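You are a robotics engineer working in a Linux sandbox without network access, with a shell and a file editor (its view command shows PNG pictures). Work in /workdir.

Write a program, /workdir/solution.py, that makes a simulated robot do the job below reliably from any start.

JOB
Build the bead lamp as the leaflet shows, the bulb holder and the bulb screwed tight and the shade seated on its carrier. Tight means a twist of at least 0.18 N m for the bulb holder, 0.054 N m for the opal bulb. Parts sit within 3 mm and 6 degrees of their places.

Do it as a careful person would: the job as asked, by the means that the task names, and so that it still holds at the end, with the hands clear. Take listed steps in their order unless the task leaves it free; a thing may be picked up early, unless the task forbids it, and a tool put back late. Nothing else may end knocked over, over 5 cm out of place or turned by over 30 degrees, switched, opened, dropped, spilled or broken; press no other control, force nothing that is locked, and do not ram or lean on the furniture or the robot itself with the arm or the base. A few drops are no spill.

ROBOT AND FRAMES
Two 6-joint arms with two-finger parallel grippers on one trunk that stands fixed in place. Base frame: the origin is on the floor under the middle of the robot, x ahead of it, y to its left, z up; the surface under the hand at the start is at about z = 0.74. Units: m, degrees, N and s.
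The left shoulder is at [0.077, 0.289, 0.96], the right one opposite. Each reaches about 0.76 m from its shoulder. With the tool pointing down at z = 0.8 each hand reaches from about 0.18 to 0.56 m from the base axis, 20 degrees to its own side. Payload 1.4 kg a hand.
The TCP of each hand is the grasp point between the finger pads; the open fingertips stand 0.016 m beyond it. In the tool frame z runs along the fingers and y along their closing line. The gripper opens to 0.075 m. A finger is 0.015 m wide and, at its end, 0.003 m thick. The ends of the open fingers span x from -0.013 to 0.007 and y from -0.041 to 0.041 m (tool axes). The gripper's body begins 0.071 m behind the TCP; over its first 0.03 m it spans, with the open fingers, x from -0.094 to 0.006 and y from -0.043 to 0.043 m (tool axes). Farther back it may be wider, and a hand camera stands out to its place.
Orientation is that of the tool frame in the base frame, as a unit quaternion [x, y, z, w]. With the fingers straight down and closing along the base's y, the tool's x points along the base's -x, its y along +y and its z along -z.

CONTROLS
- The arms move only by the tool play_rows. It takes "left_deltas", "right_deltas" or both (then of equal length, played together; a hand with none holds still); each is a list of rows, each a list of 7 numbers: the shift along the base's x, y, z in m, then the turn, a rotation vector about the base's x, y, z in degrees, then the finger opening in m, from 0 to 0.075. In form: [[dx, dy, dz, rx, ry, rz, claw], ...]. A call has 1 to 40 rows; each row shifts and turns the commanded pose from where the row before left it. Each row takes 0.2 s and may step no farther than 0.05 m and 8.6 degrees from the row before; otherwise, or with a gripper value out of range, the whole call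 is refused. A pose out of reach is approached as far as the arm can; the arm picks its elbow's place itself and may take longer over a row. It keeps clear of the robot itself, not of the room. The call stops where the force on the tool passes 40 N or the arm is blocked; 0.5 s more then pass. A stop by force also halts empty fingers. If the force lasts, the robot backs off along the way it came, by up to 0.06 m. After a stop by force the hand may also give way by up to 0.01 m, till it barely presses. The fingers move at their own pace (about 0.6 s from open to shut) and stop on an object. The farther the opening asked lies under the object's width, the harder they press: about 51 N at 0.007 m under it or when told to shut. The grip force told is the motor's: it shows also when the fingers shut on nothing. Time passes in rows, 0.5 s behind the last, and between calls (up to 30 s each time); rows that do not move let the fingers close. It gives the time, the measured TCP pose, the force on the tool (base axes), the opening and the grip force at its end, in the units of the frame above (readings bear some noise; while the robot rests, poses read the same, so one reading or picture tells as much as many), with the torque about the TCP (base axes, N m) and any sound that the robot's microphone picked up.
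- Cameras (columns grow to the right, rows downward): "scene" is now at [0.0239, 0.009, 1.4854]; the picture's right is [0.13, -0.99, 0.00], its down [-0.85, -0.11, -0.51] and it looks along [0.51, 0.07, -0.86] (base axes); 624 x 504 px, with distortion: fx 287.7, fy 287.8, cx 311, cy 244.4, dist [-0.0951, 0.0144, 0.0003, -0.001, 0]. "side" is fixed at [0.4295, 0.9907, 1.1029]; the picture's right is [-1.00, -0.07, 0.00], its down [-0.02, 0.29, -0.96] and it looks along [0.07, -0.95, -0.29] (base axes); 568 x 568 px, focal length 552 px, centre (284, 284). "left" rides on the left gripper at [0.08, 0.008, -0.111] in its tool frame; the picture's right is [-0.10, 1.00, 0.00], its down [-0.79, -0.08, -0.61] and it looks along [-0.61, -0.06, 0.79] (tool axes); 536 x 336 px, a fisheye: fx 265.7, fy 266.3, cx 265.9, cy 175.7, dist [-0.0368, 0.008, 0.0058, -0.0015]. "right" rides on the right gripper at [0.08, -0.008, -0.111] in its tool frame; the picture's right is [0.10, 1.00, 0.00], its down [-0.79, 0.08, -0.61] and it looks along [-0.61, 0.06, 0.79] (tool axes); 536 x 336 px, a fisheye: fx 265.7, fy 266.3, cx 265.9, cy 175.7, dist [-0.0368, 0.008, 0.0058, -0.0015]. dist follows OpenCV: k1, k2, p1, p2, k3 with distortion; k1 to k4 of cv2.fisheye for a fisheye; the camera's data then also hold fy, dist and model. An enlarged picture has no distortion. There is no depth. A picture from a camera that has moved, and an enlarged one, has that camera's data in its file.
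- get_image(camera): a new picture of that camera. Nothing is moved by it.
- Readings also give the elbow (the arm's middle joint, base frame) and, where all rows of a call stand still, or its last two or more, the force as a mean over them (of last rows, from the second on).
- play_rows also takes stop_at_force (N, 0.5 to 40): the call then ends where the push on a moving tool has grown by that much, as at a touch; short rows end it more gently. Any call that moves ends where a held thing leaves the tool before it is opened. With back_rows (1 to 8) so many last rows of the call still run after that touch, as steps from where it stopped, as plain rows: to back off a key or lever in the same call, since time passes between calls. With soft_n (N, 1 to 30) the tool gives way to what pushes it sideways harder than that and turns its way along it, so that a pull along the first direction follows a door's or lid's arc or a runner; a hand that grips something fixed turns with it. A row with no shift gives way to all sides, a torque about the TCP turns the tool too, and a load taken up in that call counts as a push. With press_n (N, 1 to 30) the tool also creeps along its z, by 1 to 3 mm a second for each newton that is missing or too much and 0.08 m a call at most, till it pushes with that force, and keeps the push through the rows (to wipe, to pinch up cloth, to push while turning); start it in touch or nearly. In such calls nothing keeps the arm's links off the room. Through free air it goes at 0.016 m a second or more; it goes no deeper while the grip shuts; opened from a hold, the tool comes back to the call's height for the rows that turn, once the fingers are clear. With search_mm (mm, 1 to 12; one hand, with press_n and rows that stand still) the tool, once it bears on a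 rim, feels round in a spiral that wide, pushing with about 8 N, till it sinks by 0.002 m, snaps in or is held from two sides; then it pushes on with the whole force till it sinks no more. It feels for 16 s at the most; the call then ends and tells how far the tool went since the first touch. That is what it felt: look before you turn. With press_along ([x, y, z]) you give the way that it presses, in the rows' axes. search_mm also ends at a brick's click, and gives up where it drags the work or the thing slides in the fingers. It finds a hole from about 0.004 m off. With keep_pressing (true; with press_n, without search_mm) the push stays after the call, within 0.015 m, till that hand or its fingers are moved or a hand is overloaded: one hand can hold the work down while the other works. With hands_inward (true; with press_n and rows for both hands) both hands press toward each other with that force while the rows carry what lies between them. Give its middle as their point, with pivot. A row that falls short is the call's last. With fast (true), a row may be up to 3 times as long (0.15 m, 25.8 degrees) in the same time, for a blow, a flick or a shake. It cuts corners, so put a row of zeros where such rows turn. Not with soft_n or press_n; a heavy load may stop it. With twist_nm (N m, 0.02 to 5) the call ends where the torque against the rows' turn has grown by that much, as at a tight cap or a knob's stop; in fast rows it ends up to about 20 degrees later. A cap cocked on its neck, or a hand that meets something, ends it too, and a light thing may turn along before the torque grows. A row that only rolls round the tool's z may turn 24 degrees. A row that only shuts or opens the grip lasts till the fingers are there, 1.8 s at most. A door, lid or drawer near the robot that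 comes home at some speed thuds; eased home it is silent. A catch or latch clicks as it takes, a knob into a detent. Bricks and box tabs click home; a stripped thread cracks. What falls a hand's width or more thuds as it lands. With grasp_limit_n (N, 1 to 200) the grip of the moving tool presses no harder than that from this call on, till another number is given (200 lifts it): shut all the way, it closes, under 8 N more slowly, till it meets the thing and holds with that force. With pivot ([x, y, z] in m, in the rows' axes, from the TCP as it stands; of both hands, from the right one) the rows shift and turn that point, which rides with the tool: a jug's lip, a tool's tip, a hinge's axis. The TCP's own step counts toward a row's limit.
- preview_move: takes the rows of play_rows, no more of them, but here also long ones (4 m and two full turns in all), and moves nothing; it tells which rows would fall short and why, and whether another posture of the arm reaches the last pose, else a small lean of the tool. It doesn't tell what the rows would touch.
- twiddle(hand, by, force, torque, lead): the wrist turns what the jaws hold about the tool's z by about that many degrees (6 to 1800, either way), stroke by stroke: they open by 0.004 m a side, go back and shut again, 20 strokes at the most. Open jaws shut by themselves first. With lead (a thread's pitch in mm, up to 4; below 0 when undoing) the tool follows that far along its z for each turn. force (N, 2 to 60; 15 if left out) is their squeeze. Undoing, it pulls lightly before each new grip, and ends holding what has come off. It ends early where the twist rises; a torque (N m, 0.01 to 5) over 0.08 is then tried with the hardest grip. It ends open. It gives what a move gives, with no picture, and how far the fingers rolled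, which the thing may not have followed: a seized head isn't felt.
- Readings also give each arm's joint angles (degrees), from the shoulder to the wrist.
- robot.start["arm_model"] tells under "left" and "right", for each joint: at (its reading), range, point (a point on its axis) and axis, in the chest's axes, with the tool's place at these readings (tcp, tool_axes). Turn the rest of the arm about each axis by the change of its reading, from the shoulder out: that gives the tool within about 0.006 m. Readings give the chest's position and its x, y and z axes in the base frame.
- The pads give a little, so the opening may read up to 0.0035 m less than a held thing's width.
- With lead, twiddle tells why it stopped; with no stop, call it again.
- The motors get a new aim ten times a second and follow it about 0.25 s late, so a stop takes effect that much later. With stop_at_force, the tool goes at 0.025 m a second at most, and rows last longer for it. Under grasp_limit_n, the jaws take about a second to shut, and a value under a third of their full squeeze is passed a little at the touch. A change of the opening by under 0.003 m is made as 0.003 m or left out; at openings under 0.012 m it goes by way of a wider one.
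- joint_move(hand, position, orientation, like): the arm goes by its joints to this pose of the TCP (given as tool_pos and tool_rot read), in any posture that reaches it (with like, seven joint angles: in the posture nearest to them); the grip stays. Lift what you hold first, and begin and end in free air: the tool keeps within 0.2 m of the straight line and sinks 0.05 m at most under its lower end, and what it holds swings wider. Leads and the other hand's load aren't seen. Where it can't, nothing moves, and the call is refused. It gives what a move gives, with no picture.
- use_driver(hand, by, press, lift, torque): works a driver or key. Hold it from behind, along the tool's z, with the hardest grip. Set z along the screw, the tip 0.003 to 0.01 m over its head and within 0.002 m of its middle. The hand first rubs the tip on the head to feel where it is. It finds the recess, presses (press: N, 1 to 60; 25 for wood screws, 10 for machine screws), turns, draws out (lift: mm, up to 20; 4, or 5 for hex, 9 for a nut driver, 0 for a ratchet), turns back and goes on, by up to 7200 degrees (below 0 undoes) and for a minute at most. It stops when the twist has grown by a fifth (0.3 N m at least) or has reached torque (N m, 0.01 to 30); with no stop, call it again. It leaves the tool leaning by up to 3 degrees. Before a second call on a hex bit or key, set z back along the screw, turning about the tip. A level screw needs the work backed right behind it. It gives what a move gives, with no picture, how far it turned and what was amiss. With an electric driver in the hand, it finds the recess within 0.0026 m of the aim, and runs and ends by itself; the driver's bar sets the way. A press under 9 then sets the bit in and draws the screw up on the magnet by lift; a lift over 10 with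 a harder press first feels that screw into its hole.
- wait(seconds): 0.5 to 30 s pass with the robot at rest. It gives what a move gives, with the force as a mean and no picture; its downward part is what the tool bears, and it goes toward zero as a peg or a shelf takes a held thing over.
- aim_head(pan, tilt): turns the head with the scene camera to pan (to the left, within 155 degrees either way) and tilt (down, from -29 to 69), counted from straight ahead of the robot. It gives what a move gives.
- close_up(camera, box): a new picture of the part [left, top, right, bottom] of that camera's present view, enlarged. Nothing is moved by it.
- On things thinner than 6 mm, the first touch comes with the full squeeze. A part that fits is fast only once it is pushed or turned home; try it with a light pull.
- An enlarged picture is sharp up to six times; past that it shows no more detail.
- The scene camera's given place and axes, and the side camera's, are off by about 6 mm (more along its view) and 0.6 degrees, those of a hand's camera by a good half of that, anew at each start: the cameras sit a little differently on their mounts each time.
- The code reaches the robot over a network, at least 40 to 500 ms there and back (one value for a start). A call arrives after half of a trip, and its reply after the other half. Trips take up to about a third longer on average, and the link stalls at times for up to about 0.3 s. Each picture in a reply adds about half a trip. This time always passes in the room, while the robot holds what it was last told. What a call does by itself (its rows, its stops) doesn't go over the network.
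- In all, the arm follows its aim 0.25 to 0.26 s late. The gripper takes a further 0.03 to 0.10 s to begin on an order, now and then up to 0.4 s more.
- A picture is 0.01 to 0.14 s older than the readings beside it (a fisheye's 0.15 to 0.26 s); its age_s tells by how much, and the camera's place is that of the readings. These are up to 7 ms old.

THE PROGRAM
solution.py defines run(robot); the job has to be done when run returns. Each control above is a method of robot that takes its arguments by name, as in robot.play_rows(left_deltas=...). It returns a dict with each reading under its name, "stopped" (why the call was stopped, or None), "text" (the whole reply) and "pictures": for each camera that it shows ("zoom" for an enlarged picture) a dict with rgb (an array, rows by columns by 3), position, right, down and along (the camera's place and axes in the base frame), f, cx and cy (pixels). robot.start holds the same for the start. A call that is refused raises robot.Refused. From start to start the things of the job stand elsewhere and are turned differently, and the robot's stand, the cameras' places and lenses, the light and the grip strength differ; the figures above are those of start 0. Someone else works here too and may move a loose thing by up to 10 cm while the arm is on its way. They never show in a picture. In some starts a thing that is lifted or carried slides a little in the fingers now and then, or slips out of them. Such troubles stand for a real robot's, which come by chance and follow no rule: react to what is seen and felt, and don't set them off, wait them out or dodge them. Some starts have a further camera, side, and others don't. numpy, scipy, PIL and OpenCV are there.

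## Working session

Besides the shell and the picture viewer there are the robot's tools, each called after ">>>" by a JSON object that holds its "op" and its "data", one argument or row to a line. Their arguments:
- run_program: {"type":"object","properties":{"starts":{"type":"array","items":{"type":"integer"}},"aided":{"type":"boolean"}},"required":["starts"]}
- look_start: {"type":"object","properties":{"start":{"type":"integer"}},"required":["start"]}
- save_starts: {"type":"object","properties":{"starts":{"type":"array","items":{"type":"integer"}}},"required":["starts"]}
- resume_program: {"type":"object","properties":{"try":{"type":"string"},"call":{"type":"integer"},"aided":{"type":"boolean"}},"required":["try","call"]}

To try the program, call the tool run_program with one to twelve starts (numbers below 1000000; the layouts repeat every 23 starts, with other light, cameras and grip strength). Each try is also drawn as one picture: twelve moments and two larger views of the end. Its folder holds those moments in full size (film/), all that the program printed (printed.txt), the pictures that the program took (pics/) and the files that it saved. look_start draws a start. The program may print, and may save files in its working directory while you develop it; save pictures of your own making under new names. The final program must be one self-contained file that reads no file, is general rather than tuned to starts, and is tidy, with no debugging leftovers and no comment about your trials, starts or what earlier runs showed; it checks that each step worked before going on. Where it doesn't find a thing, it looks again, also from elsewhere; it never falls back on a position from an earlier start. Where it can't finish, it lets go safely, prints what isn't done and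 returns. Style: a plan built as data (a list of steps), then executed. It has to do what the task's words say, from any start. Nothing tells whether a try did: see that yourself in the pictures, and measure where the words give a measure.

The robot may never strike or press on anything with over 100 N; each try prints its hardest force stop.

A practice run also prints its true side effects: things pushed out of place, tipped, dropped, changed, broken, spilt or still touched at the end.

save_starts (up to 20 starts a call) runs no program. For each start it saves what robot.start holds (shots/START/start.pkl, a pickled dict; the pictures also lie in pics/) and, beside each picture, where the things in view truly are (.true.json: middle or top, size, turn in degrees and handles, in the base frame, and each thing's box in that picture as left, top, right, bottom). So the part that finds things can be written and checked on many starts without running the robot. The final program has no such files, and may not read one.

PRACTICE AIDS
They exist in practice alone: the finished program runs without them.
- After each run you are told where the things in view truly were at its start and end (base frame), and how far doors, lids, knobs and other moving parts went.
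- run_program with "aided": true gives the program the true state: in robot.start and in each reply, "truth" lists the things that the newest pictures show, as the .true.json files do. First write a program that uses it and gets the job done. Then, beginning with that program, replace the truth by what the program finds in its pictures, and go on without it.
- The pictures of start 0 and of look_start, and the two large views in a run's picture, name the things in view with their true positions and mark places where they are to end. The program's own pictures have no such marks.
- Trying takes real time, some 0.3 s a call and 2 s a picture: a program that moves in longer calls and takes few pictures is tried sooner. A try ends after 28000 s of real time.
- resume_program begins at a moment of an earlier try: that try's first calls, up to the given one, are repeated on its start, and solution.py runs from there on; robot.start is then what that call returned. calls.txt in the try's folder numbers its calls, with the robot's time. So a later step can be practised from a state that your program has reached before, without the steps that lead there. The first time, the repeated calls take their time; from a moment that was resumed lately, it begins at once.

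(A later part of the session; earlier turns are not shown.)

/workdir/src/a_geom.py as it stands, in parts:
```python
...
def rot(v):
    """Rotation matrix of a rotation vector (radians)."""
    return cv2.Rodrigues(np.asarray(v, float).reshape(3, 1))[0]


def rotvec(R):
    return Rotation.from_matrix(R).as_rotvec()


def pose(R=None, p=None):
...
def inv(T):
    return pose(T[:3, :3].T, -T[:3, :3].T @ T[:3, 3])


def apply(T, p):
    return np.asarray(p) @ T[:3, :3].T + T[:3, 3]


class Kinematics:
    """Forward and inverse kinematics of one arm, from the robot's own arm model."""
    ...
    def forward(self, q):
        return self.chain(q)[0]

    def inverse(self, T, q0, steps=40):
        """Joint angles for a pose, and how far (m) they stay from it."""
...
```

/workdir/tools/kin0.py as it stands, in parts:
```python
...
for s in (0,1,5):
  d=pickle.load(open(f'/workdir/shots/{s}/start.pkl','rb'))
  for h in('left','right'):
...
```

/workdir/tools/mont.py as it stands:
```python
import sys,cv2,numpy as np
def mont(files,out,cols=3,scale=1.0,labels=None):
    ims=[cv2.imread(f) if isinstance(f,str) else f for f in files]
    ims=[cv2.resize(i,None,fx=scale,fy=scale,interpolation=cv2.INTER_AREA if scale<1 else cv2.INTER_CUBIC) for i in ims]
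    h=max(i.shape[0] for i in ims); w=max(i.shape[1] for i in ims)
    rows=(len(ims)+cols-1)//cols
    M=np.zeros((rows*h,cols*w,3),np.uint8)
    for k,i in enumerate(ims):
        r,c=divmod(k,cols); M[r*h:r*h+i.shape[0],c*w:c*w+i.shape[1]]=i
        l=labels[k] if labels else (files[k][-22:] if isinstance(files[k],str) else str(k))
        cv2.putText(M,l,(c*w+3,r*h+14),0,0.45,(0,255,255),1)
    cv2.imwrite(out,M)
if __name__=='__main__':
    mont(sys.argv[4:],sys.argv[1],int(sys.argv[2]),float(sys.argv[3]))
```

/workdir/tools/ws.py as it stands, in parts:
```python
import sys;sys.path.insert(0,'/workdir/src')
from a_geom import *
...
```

```bash
cd /workdir; d=$(ls -d runs/* | tail -1); cut -c1-400 $d/printed.txt; python3 tools/mont.py view/a.png 4 0.85 $d/pics/*zoom.png
```

```text
[{'name': 'weighted lamp foot', 'centre': [0.463, 0.098, 0.825], 'size': [0.132, 0.132, 0.17], 'yaw': -31.0, 'tilt': 0, 'foot_top_z': [0.74, 0.91]}, {'name': 'blue lamp bead', 'centre': [0.539, 0.269, 0.759], 'size': [0.058, 0.058, 0.038], 'yaw': -180.0, 'tilt': 0, 'foot_top_z': [0.74, 0.778]}, {'name': 'cream lamp bead', 'centre': [0.35, 0.304, 0.756], 'size': [0.052, 0.052, 0.033], 'yaw': -150.0
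3.6869657039642334
t: 3.1
left_tool_pos: [0.2518, 0.4164, 0.9629]
left_tool_rot: [-0.001, 1.0, 0.005, -0.004]
left_force: [4.8, 3.6, 2.4]
left_moment: [0.01, -0.01, -0.09]
left_opening: 0.075
left_gripper_force: 0.2
left_joint angles: [-25.8, -1.6, 0.0, 110.2, 71.7, 90.8, -25.7]
left_elbow: [0.0712, 0.3051, 1.224]
right_tool_pos: [0.271, -0.45, 0.9881]
right_tool_rot: [0.003, 1.0, -0.008, -0.001]
right_force: [0.1, 0.1, -0.4]
right_moment: [-0.02, -0.02, 0.0]
right_opening: 0.075
right_gripper_force: 0.1
right_joint angles: [-30.0, 4.9, 0.0, 97.7, 77.1, 90.8, -29.7]
right_elbow: [0.097, -0.321, 1.2229]
left joints allow a turn about the tool's z of: [90.0, -150.0]
chest position: [0.0, 0.0002, 0.96]
chest axes: [[1.0, 0.0, 0.0], [0.0, 1.0, 0.0], [0.0, 0.0, 1.0]]
head pan, tilt: [7.0, 59.8]
dict_keys(['stopped', 'text', 't', 'left_tool_pos', 'left_tool_rot', 'left_force', 'left_moment', 'left_opening', 'left_gripper_force', 'left_joint angles', 'left_elbow', 'right_tool_pos', 'right_tool_rot', 'right_force', 'right_moment', 'right_opening', 'right_gripper_force', 'right_joint angles', 'right_elbow', "left joints allow a turn about the tool's z of", 'chest position', 'chest axes', 'he
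4.0 [0.2525, 0.4152, 0.9626] [-25.4, -1.6, 0.0, 110.2, 71.7, 90.8, -25.4] [0.6, 1.5, 0.6]
4.8 [0.2525, 0.4153, 0.9626] [-25.5, -1.6, 0.0, 110.2, 71.7, 90.8, -25.4] [-0.4, 0.5, 0.3]
5.6 [0.2526, 0.4152, 0.9626] [-25.4, -1.6, 0.0, 110.2, 71.7, 90.8, -25.4] [-1.3, 0.6, 0.3]
6.5 [0.2527, 0.4151, 0.9625] [-25.4, -1.5, 0.0, 110.2, 71.7, 90.8, -25.4] [-2.4, 0.0, -1.6]
7.3 [0.2538, 0.4143, 0.963] [-25.2, -1.4, 0.0, 109.9, 71.7, 90.8, -25.1] [-5.2, -1.2, -2.5]
8.2 [0.2544, 0.4141, 0.9624] [-25.1, -1.2, 0.0, 109.9, 71.6, 90.8, -25.1] [-3.7, 0.4, -0.8]
9.0 [0.2558, 0.4141, 0.9626] [-25.0, -0.9, 0.0, 109.6, 71.7, 90.8, -24.9] [-5.0, -1.9, -3.2]
9.8 [0.2567, 0.4142, 0.9629] [-24.9, -0.8, 0.0, 109.4, 71.7, 90.8, -24.8] [-5.3, 0.3, -2.0]
10.7 [0.2584, 0.4142, 0.9629] [-24.8, -0.5, 0.0, 109.1, 71.7, 90.8, -24.7] [-3.7, 0.5, -3.7]
11.5 [0.2595, 0.4142, 0.9628] [-24.7, -0.3, 0.0, 108.9, 71.7, 90.8, -24.6] [-3.2, -0.5, -1.9]
12.3 [0.2603, 0.4141, 0.963] [-24.6, -0.2, 0.0, 108.7, 71.7, 90.8, -24.5] [-3.2, -0.2, -2.3]
13.2 [0.2615, 0.4141, 0.9631] [-24.5, 0.0, 0.0, 108.5, 71.7, 90.8, -24.4] [-3.0, -1.5, -2.0]
14.0 [0.2614, 0.4141, 0.9633] [-24.5, 0.0, 0.0, 108.5, 71.7, 90.8, -24.5] [0.1, 0.9, 0.3]
14.8 [0.2613, 0.4145, 0.9633] [-24.6, 0.0, 0.0, 108.5, 71.7, 90.8, -24.5] [-1.6, -0.1, -0.4]
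15.7 [0.2613, 0.4144, 0.9633] [-24.6, 0.0, 0.0, 108.5, 71.7, 90.8, -24.5] [0.6, 0.3, -0.2]
16.5 [0.2613, 0.4153, 0.9632] [-24.7, 0.0, 0.0, 108.5, 71.6, 90.8, -24.5] [0.3, 1.0, 1.0]
17.3 [0.2611, 0.4151, 0.9633] [-24.7, 0.0, 0.0, 108.5, 71.7, 90.8, -24.5] [2.7, 1.9, 0.7]
18.2 [0.2601, 0.4148, 0.963] [-24.7, -0.2, 0.0, 108.7, 71.7, 90.8, -24.5] [2.4, 1.2, -0.3]
19.0 [0.259, 0.4148, 0.9628] [-24.8, -0.3, 0.0, 108.9, 71.6, 90.8, -24.6] [2.5, 1.0, 1.3]
19.8 [0.2585, 0.4149, 0.9635] [-24.9, -0.6, 0.0, 109.0, 71.7, 90.8, -24.6] [4.1, -0.2, 0.9]
20.7 [0.2578, 0.4146, 0.9631] [-25.0, -0.7, 0.0, 109.2, 71.6, 90.8, -24.6] [4.4, 0.5, 1.7]
21.5 [0.2575, 0.4148, 0.9637] [-25.0, -0.8, 0.0, 109.2, 71.7, 90.8, -24.7] [3.8, 0.5, 1.7]
22.3 [0.256, 0.4146, 0.9634] [-25.1, -1.1, 0.0, 109.5, 71.7, 90.8, -24.8] [3.4, 0.6, 1.7]
23.2 [0.2548, 0.4146, 0.964] [-25.3, -1.4, 0.0, 109.7, 71.7, 90.8, -24.9] [5.7, -0.6, 1.6]
24.0 [0.2548, 0.4145, 0.9643] [-25.3, -1.5, 0.0, 109.7, 71.8, 90.8, -24.9] [0.4, -1.6, -0.3]
24.8 [0.2541, 0.4146, 0.9645] [-25.3, -1.5, 0.0, 109.7, 71.9, 90.8, -25.0] [2.5, -0.1, 0.9]
25.7 [0.253, 0.4145, 0.9647] [-25.3, -1.5, 0.0, 109.7, 72.1, 90.8, -25.0] [0.4, -0.4, -2.0]
26.5 [0.2529, 0.4144, 0.9648] [-25.3, -1.5, 0.0, 109.7, 72.2, 90.8, -25.0] [0.9, -1.2, -1.0]
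27.3 [0.2522, 0.4141, 0.9651] [-25.3, -1.5, 0.0, 109.6, 72.4, 90.8, -25.0] [0.5, -0.8, -1.6]
28.2 [0.2518, 0.4137, 0.9654] [-25.3, -1.5, 0.0, 109.6, 72.6, 90.8, -24.9] [0.4, -0.3, -3.0]
29.0 [0.2511, 0.4134, 0.9654] [-25.3, -1.6, 0.0, 109.6, 72.7, 90.8, -25.0] [0.0, -0.6, -2.6]
29.8 [0.2509, 0.4132, 0.9668] [-25.3, -1.6, 0.0, 109.3, 73.1, 90.8, -25.0] [0.6, -0.4, -2.1]
30.7 [0.2517, 0.4138, 0.9687] [-25.3, -1.5, 0.0, 108.9, 73.3, 90.8, -25.0] [0.0, -0.7, -2.5]
31.5 [0.251, 0.4136, 0.9689] [-25.4, -1.6, 0.0, 108.8, 73.5, 90.8, -25.1] [-0.5, -0.8, -1.5]
left hand would fall short: row 1 (row 1: joint 4 at its end (1 is at the shoulder); short by 0.317 m and 0.0 degrees; no clear posture reaches the last pose from here)
t: 33.3
left_tool_pos: [0.2511, 0.4137, 0.9691]
left_tool_rot: [-0.003, 1.0, 0.003, -0.009]
left_force: [-0.5, -0.4, -2.0]
left_mean force: [0.15, -1.16, -2.4]
left_moment: [0.03, -0.02, 0.04]
left_opening: 0.075
left_gripper_force: 0.0
left_joint angles: [-25.4, -1.6, 0.0, 108.8, 73.5, 90.8, -25.1]
left_elbow: [0.0707, 0.3051, 1.2239]
right_tool_pos: [0.2709, -0.4499, 0.988]
right_tool_rot: [0.003, 1.0, -0.008, -0.001]
right_force: [-0.9, 0.1, 0.8]
right_mean force: [-0.14, 0.02, 0.13]
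right_moment: [0.0, 0.03, -0.03]
right_opening: 0.075
right_gripper_force: 0.1
right_joint angles: [-30.0, 4.9, 0.0, 97.7, 77.1, 90.8, -29.7]
right_elbow: [0.097, -0.321, 1.2229]
chest position: [0.0, 0.0002, 0.96]
chest axes: [[1.0, 0.0, 0.0], [0.0, 1.0, 0.0], [0.0, 0.0, 1.0]]
head pan, tilt: [7.0, 59.8]
dict_keys(['stopped', 'text', 't', 'left_tool_pos', 'left_tool_rot', 'left_force', 'left_moment', 'left_opening', 'left_gripper_force', 'left_joint angles', 'left_elbow', 'right_tool_pos', 'right_tool_rot', 'right_force', 'right_moment', 'right_opening', 'right_gripper_force', 'right_joint angles', 'right_elbow', 'chest position', 'chest axes', 'head pan, tilt', 'truth', 'pictures'])
['Refused', 'start']
```

View /workdir/view/a.png

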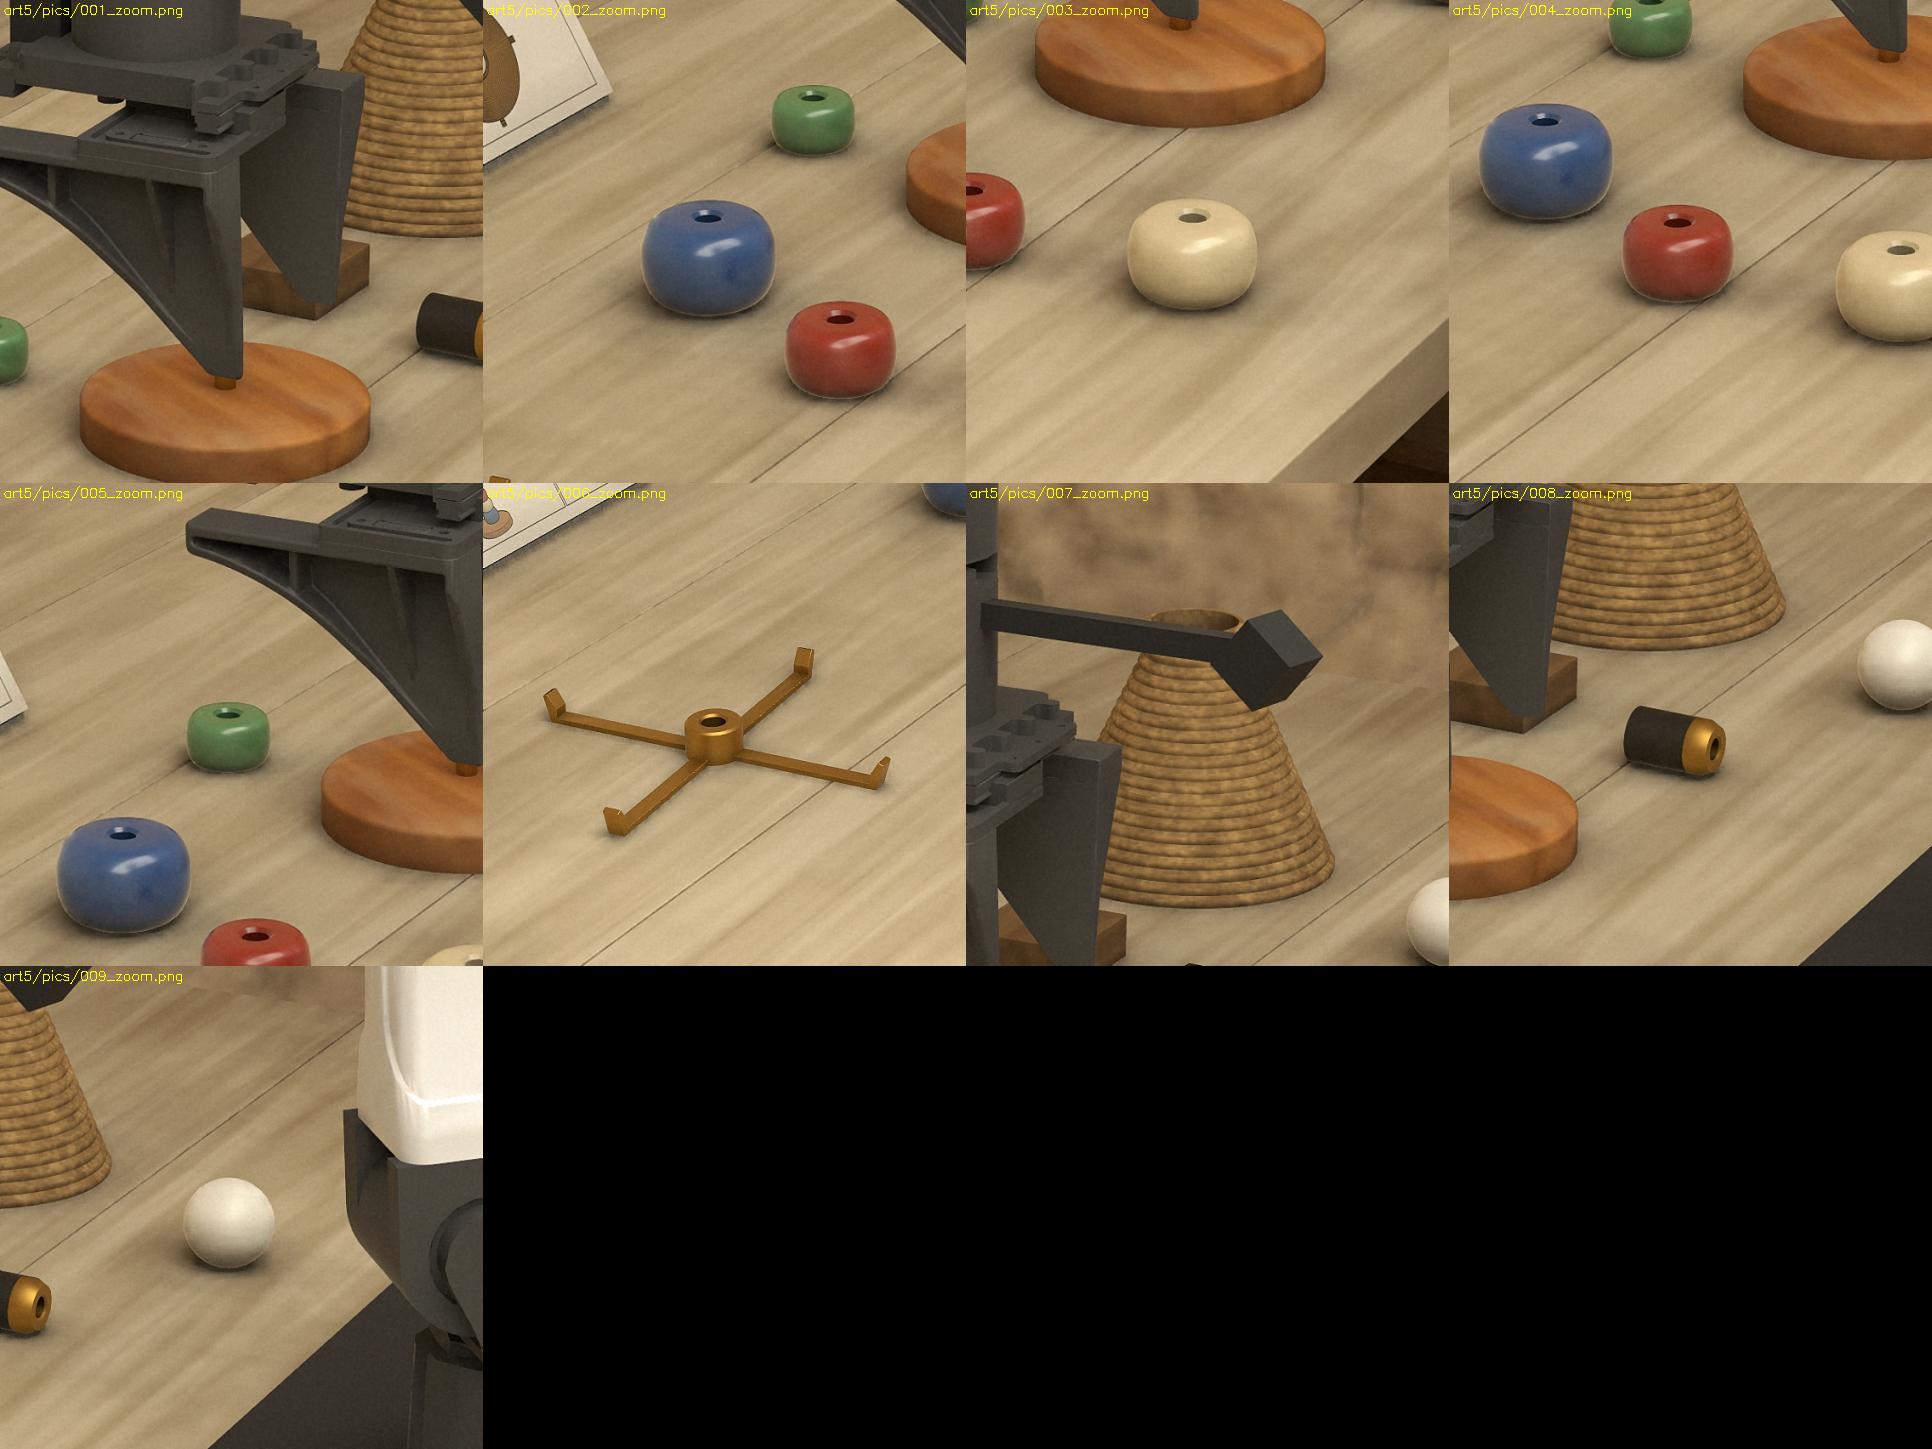

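```bash
cd /workdir; cat > src/b_view.py <<'E'
from a_geom import *


class View:
    """A picture together with its camera. T maps camera axes to the world."""

    def __init__(self, picture, name="scene"):
        self.name = name
        self.rgb = np.ascontiguousarray(picture["rgb"], np.uint8)
        self.height, self.width = self.rgb.shape[:2]
        R = np.array([picture["right"], picture["down"], picture["along"]], float).T
        self.given = pose(Rotation.from_matrix(R).as_matrix(), picture["position"])
        self.T = self.given.copy()
        self.f = float(picture["f"])
        self.focal = np.array([self.f, picture.get("fy", self.f)], float)
        self.centre = np.array([picture["cx"], picture["cy"]], float) - 0.5
        self.model = picture.get("model") if "dist" in picture else None
        self.dist = np.array(picture.get("dist", []), float)

    def pixels(self, Pc):
        """Pixels of points given in the camera's axes."""
        xy = Pc[..., :2] / np.maximum(Pc[..., 2:], 1e-3)
        if self.model == "fisheye":
            r = np.maximum(np.linalg.norm(Pc[..., :2], axis=-1, keepdims=True), 1e-9)
            t = np.minimum(np.arctan2(r, Pc[..., 2:]), 1.5)
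            xy = Pc[..., :2] / r * t * np.polyval(np.r_[self.dist[::-1], 1.0], t * t)
        elif self.model:
            k1, k2, p1, p2, k3 = self.dist
            x, y = xy[..., 0], xy[..., 1]
            r2 = np.minimum(x * x + y * y, 4.0)
            s = 1 + r2 * (k1 + r2 * (k2 + r2 * k3))
            xy = np.stack([x * s + 2 * p1 * x * y + p2 * (r2 + 2 * x * x),
                           y * s + 2 * p2 * x * y + p1 * (r2 + 2 * y * y)], -1)
        return xy * self.focal + self.centre

    def project(self, P):
        return self.pixels(apply(inv(self.T), P))

    def inside(self, uv, margin=0.0):
        return ((uv[..., 0] >= margin) & (uv[..., 0] <= self.width - 1 - margin)
                & (uv[..., 1] >= margin) & (uv[..., 1] <= self.height - 1 - margin))
E
cat > tools/common.py <<'E'
import sys;sys.path.insert(0,'/workdir/src');sys.path.insert(0,'/workdir/tools')
import json,glob,pickle,os
from b_view import *
from mont import mont
np.set_printoptions(precision=4,suppress=True,linewidth=170)
def loadpic(path):
    path=path.replace('.png','').replace('.json','')
    d=json.load(open(path+'.json'));d['rgb']=cv2.imread(path+'.png')[:,:,::-1];return d
def truth(s):
    T={}
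    for f in glob.glob(f'/workdir/shots/{s}/pics/*.true.json'):
        for t in json.load(open(f))['things']: T[t['name']]=t
    return T
def startof(s): return pickle.load(open(f'/workdir/shots/{s}/start.pkl','rb'))
def lastrun(k=1): return sorted(glob.glob('/workdir/runs/*'))[-k]
E
cat > tools/t1.py <<'E'
from common import *
ims=[]
for s in range(23):
    v=View(startof(s)['pictures']['scene'])
    X,Y=np.meshgrid(np.arange(1.2,0.0,-0.005),np.arange(0.95,-0.95,-0.005),indexing='ij')
    uv=v.project(np.dstack([X,Y,0*X+0.74])).astype(np.float32)
    im=cv2.remap(v.rgb[:,:,::-1].copy(),uv[...,0],uv[...,1],cv2.INTER_LINEAR)
    for x in (0.2,0.4,0.6,0.8):
        for y in np.arange(-0.8,0.81,0.2): cv2.circle(im,(int((0.95-y)/0.005),int((1.2-x)/0.005)),1,(255,0,0),-1)
    ims.append(im)
mont(ims,'/workdir/view/a.png',5)
E
python3 tools/t1.py
```

```text
(no output)
```

View /workdir/view/a.png

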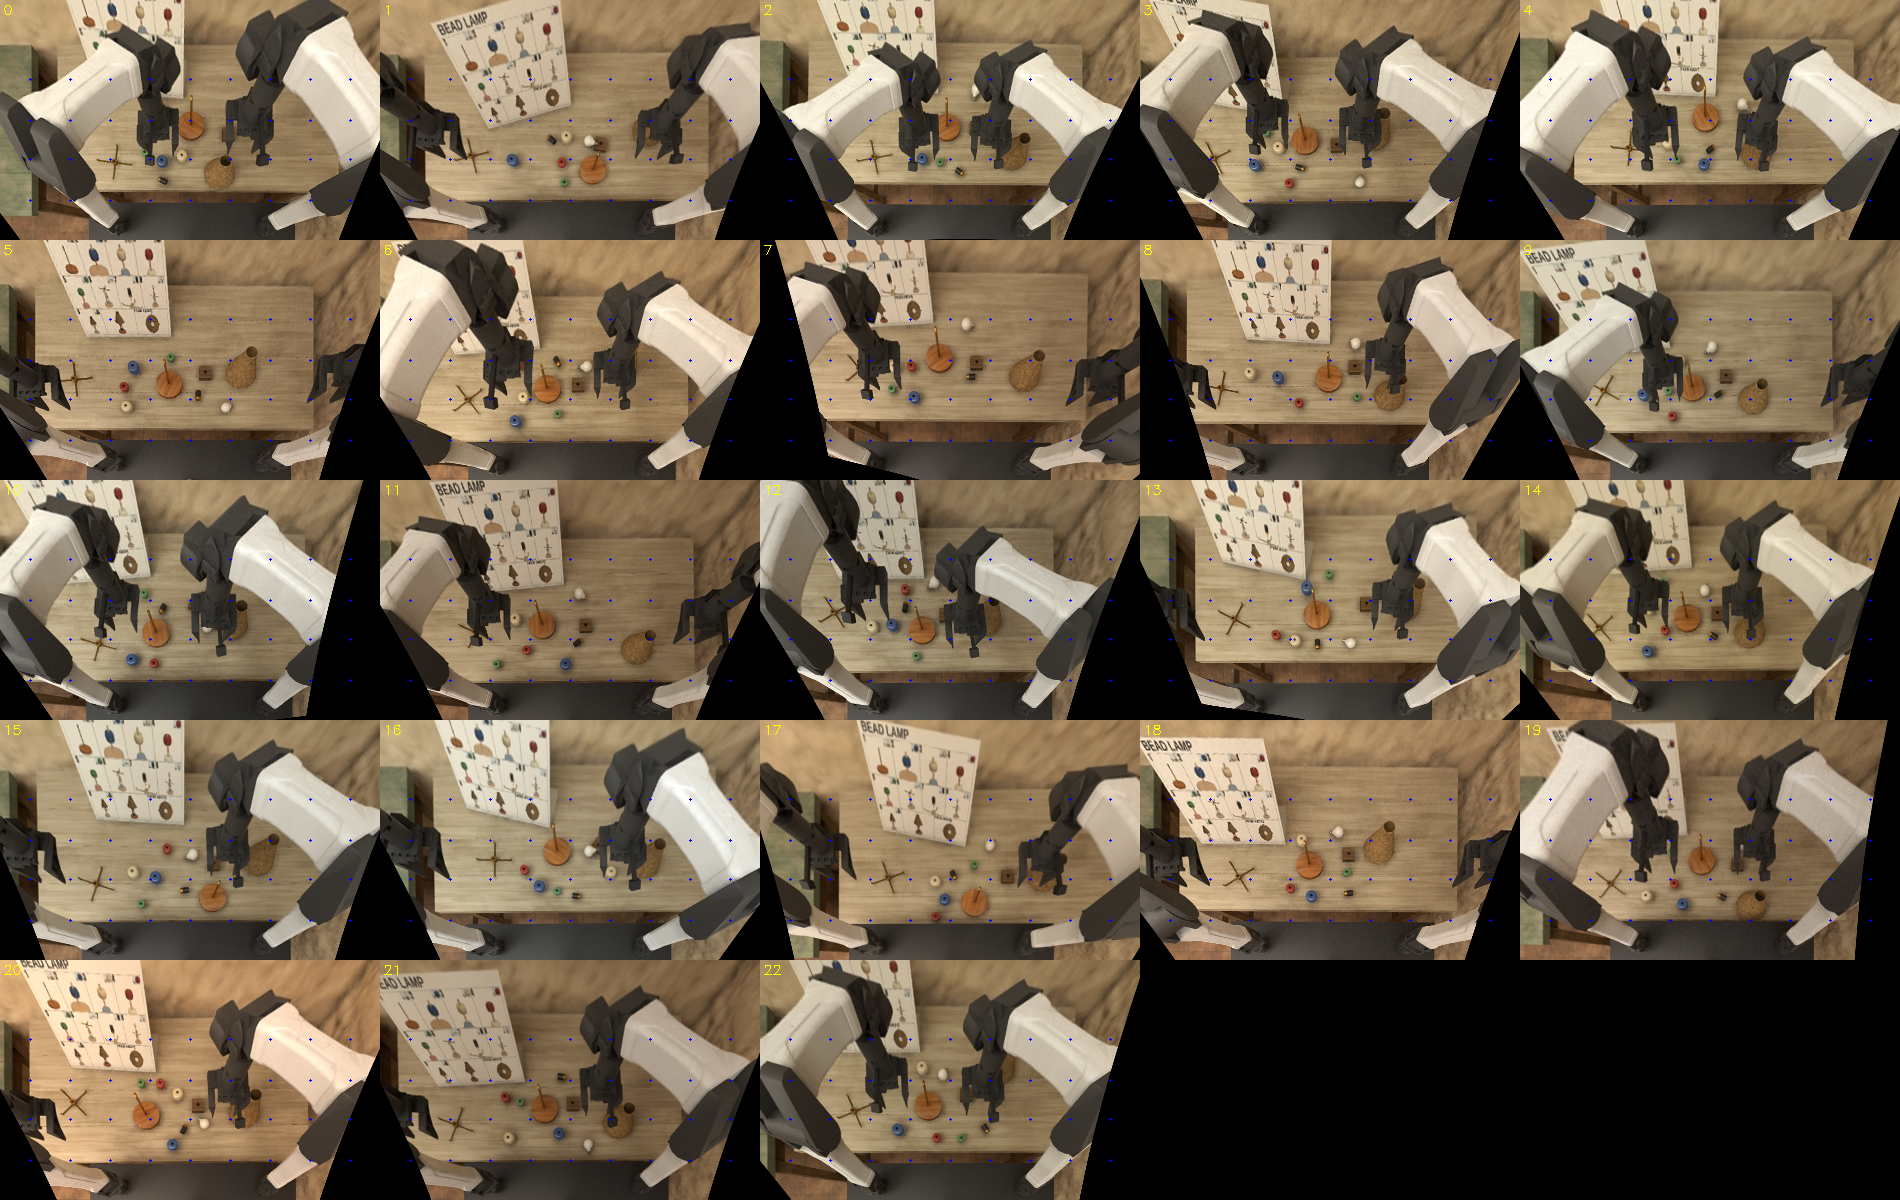

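```bash
cd /workdir
cat > tools/build.py <<'E'
import sys,re
parts=sys.argv[1:]
out=[]
for p in parts:
    t=open(p).read()
    t=re.sub(r'^from [a-z]_\w+ import \*\n','',t,flags=re.M)
    out.append(t.strip('\n'))
open('/workdir/solution.py','w').write('\n\n\n'.join(out)+'\n')
E
mkdir -p exp; cat > exp/collect.py <<'E'
import pickle
def tool(yaw,pitch=0,az=None):
    R=rot([0,0,yaw])@np.diag([-1.,1,-1])
    az=yaw if az is None else az
    return rot(-pitch*np.array([-np.sin(az),np.cos(az),0]))@R
def run(robot):
    rng=np.random.default_rng(1)
    log=[];st={'r':robot.start}
    K={s:Kinematics(robot.start,s) for s in('left','right')}
    def meas(s): r=st['r'];return pose(Rotation.from_quat(r[s+'_tool_rot']).as_matrix(),r[s+'_tool_pos'])
    def qs(s): return np.radians(st['r'][s+'_joint angles'])[Kinematics.JOINTS]
    cmd={s:meas(s) for s in K}
    def slim(r): return {k:v for k,v in r.items() if k not in('pictures','text','arm_model')}
    def goq(s,q1):
        q0,_=K[s].inverse(cmd[s],qs(s))
        n=int(np.abs(q1-q0).max()/np.radians(4.5))+2
        rows=[]
        for i in range(1,n+1):
            T=K[s].forward(q0+(q1-q0)*i/n)
            rows.append(list(T[:3,3]-cmd[s][:3,3])+list(np.degrees(rotvec(T[:3,:3]@cmd[s][:3,:3].T)))+[0.075]);cmd[s]=T
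        rows+=[[0]*6+[0.075]]*2
        for i in range(0,len(rows),40):
            st['r']=robot.play_rows(**{s+'_deltas':[[float(x) for x in r] for r in rows[i:i+40]]})
            if st['r']['stopped']: print('stopped',st['r']['stopped'])
        log.append(('move',s,cmd[s].copy(),slim(st['r'])))
    def pic(cam,box=None,name=''):
        r=robot.get_image(camera=cam) if box is None else robot.close_up(camera=cam,box=[int(b) for b in box])
        p=list(r['pictures'].values())[0]
        st['n']=st.get('n',0)+1
        log.append(('pic',cam,name,st['n'],slim(r)))
        return View(p)
    park={'left':np.radians([-55,-15,112,80,90,0]),'right':np.radians([-40,-15,112,80,90,0])}
    for s in K: goq(s,park[s])
    robot.aim_head(pan=5,tilt=60)
    things={}
    for cam in('scene','side'):
        v=pic(cam,name='full')
        for t in log[-1][4]['truth']: things[t['name']]=t
        for t in things.values():
            c=np.array(t['centre']);uv=v.project(c);s=max(t['size'])*0.7*v.f/apply(inv(v.T),c)[2];s=max(s,v.height/14)
            box=[max(0,uv[0]-s),max(0,uv[1]-s),min(v.width,uv[0]+s),min(v.height,uv[1]+s)]
            if box[2]-box[0]>20 and box[3]-box[1]>20: pic(cam,box,t['name'])
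    for s in K:
        base=K[s].points[0]
        n=0
        while n<14:
            p=np.array([rng.uniform(0.27,0.5),rng.uniform(-0.12,0.35)*(1 if s=='left' else -0.7),rng.uniform(0.96,1.02)])
            az=np.arctan2(p[1]-base[1],p[0]-base[0])
            R=tool(az+rng.uniform(-1.7,1.7),rng.uniform(0,0.6),az+rng.uniform(-1.5,1.5))
            q,m=K[s].inverse(pose(R,p),np.radians([0,20,90,60,90,0]),80)
            if m>1e-3 or (q>K[s].high-0.06).any() or (q<K[s].low+0.06).any(): continue
            q0=qs(s)
            if min(K[s].forward(q0+(q-q0)*t)[2,3] for t in np.linspace(0,1,10))<0.955: continue
            goq(s,q);n+=1
            pic(s,name='full');pic(s,[70,0,466,248],'wide')
        goq(s,park[s])
    pickle.dump((slim(robot.start),robot.start['arm_model'],log),open('log.pkl','wb'))
E
python3 tools/build.py src/a_geom.py src/b_view.py exp/collect.py
```

```text
(no output)
```

>>> {"op": "run_program", "data": {
  "starts": [5,18,21],
  "aided": true
}}

```text
start 5: the program ran to its end; ended at 147 s after 109 calls; force stops 0; side effects: none; picture: runs/005_start5/film.png
truly, at the start (base frame, m): weighted lamp foot middle [0.463, 0.098, 0.825], turned -31.0 degrees; blue lamp bead middle [0.539, 0.269, 0.759], turned -180.0 degrees; cream lamp bead middle [0.35, 0.304, 0.756], turned -150.0 degrees; red lamp bead middle [0.446, 0.317, 0.754], turned 10.0 degrees; green lamp bead middle [0.594, 0.089, 0.752], turned 105.0 degrees; brass shade carrier middle [0.492, 0.568, 0.748], turned 96.0 degrees; coiled rope shade middle [0.525, -0.26, 0.806], turned 86.0 degrees; bulb holder middle [0.407, -0.045, 0.753], turned 150.0 degrees; opal bulb middle [0.351, -0.191, 0.757], turned -89.0 degrees
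truly, at the end (base frame, m): weighted lamp foot middle [0.463, 0.098, 0.825], turned -31.0 degrees; blue lamp bead middle [0.539, 0.269, 0.759], turned -180.0 degrees; cream lamp bead middle [0.35, 0.304, 0.756], turned -150.0 degrees; red lamp bead middle [0.446, 0.317, 0.754], turned 10.0 degrees; green lamp bead middle [0.594, 0.089, 0.752], turned 105.0 degrees; brass shade carrier middle [0.492, 0.568, 0.748], turned 96.0 degrees; coiled rope shade middle [0.525, -0.26, 0.806], turned 86.0 degrees; bulb holder middle [0.407, -0.045, 0.753], turned 150.0 degrees; opal bulb middle [0.351, -0.191, 0.757], turned -89.0 degrees

start 18: the program ran to its end; ended at 139 s after 109 calls; force stops 0; side effects: none; picture: runs/005_start18/film.png
truly, at the start (base frame, m): weighted lamp foot middle [0.467, 0.113, 0.825], turned -85.0 degrees; blue lamp bead middle [0.308, 0.101, 0.759], turned -130.0 degrees; cream lamp bead middle [0.584, 0.15, 0.756], turned -174.0 degrees; red lamp bead middle [0.349, 0.206, 0.754], turned 18.0 degrees; green lamp bead middle [0.431, -0.07, 0.752], turned 72.0 degrees; brass shade carrier middle [0.411, 0.467, 0.748], turned 32.0 degrees; coiled rope shade middle [0.555, -0.233, 0.806], turned 79.0 degrees; bulb holder middle [0.328, -0.08, 0.753], turned 67.0 degrees; opal bulb middle [0.626, -0.018, 0.757], turned 50.0 degrees; leaflet middle [0.672, 0.444, 0.873], turned -90.0 degrees
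truly, at the end (base frame, m): weighted lamp foot middle [0.467, 0.113, 0.825], turned -85.0 degrees; blue lamp bead middle [0.308, 0.101, 0.759], turned -130.0 degrees; cream lamp bead middle [0.584, 0.15, 0.756], turned -174.0 degrees; red lamp bead middle [0.349, 0.206, 0.754], turned 18.0 degrees; green lamp bead middle [0.431, -0.07, 0.752], turned 72.0 degrees; brass shade carrier middle [0.411, 0.467, 0.748], turned 32.0 degrees; coiled rope shade middle [0.555, -0.233, 0.806], turned 79.0 degrees; bulb holder middle [0.328, -0.08, 0.753], turned 67.0 degrees; opal bulb middle [0.626, -0.018, 0.757], turned 50.0 degrees

start 21: the simulator could not run this start; take another
```

```bash
cd /workdir; ls runs; d=$(ls -d runs/*start18 | tail -1); python3 tools/mont.py view/a.png 6 0.5 $(ls $d/pics/*.png | sed -n '5,40p')
```

```text
003_start5
004_start5
005_start18
005_start21
005_start5
```

View /workdir/view/a.png

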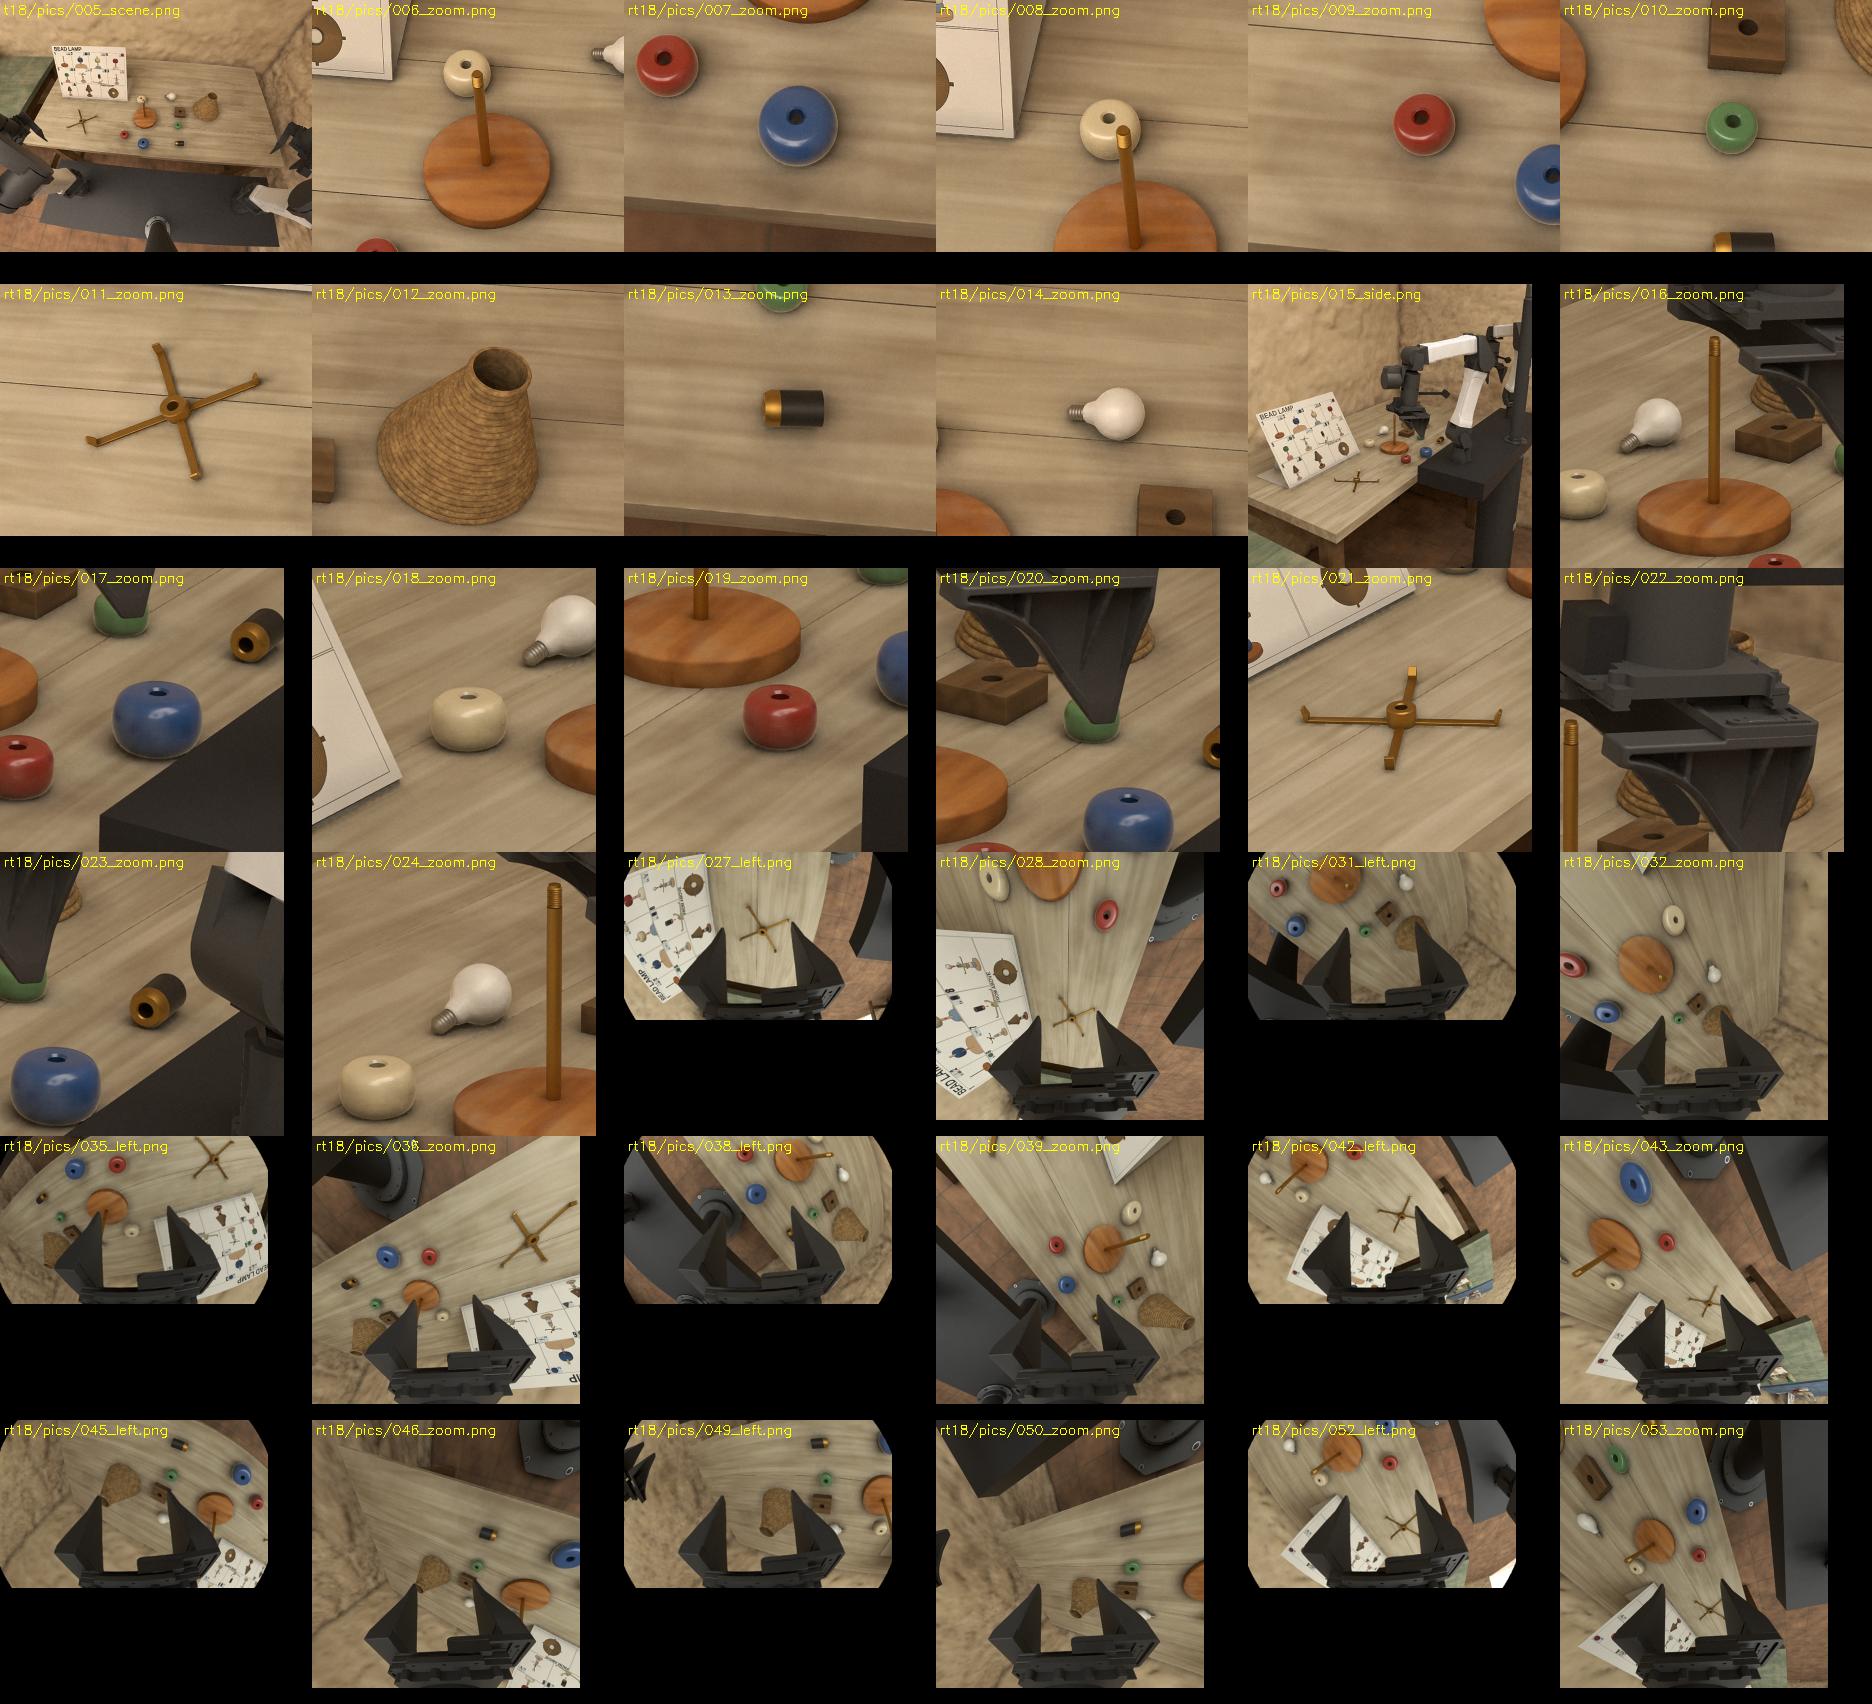

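```bash
cd /workdir; ls -la --time-style=full-iso runs/005_start21 runs/005_start18 | cut -c24-; tail -3 runs/005_start21/calls.txt; tail -3 runs/005_start21/printed.txt; ls runs/005_start21/pics | tail -4; ps aux --sort=-%cpu | head -4 | cut -c1-150
cat > tools/t2.py <<'E'
from common import *
for s in (5,18):
    st,am,log=pickle.load(open(f'/workdir/runs/005_start{s}/log.pkl','rb'))
    z=[(l[3][l[1]+'_tool_pos'][2],l[3][l[1]+'_tool_pos'][2]-l[2][2,3]) for l in log if l[0]=='move']
    print(s,'lowest z',min(z),'largest sag',min(a[1] for a in z))
# replay the sampler's random numbers with start 21's model
d=startof(21);K={s:Kinematics(d,s) for s in('left','right')}
E
python3 tools/t2.py
```

```text
t    4096 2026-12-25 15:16:46.087746621 +0000 .
t    4096 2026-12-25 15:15:18.671743426 +0000 ..
t    2145 1970-01-01 00:00:00.000000000 +0000 calls.txt
t    4096 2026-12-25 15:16:46.051746620 +0000 film
t 1315897 1970-01-01 00:00:00.000000000 +0000 film.png
t  210924 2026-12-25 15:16:39.579746383 +0000 log.pkl
t    4096 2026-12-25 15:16:38.047970506 +0000 pics
t       0 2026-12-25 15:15:18.857182856 +0000 printed.txt
t    7561 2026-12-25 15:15:18.580753653 +0000 solution.py



t 4096 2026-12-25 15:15:18.995743438 +0000 .
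t 4096 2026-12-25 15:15:18.671743426 +0000 ..
t 4096 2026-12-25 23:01:58.976766815 +0000 .link
t 4096 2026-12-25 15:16:23.917658978 +0000 pics
t    0 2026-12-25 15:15:18.963848010 +0000 printed.txt
t 7561 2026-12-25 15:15:18.679839537 +0000 solution.py
098_right.json
098_right.png
099_zoom.json
099_zoom.png
USER       PID %CPU %MEM    VSZ   RSS TTY      STAT START   TIME COMMAND
root      1278  0.6  0.0      0     0 ?        I    23:02   0:00 [kworker/0:2-events]
root         1  0.2  0.3  64600 12656 ?        S<Ll 15:02   1:05 /process_api --firecracker-init --addr 0.0.0.0:2024 --max-ws-buffer-size 32768 --bloc
5 lowest z (0.9602, np.float64(-0.0007992784809099929)) largest sag -0.0043971171771556294
18 lowest z (0.9607, np.float64(-0.0008889577974495744)) largest sag -0.005494072842166742tail: cannot open 'runs/005_start21/calls.txt' for reading: No such file or directory
```

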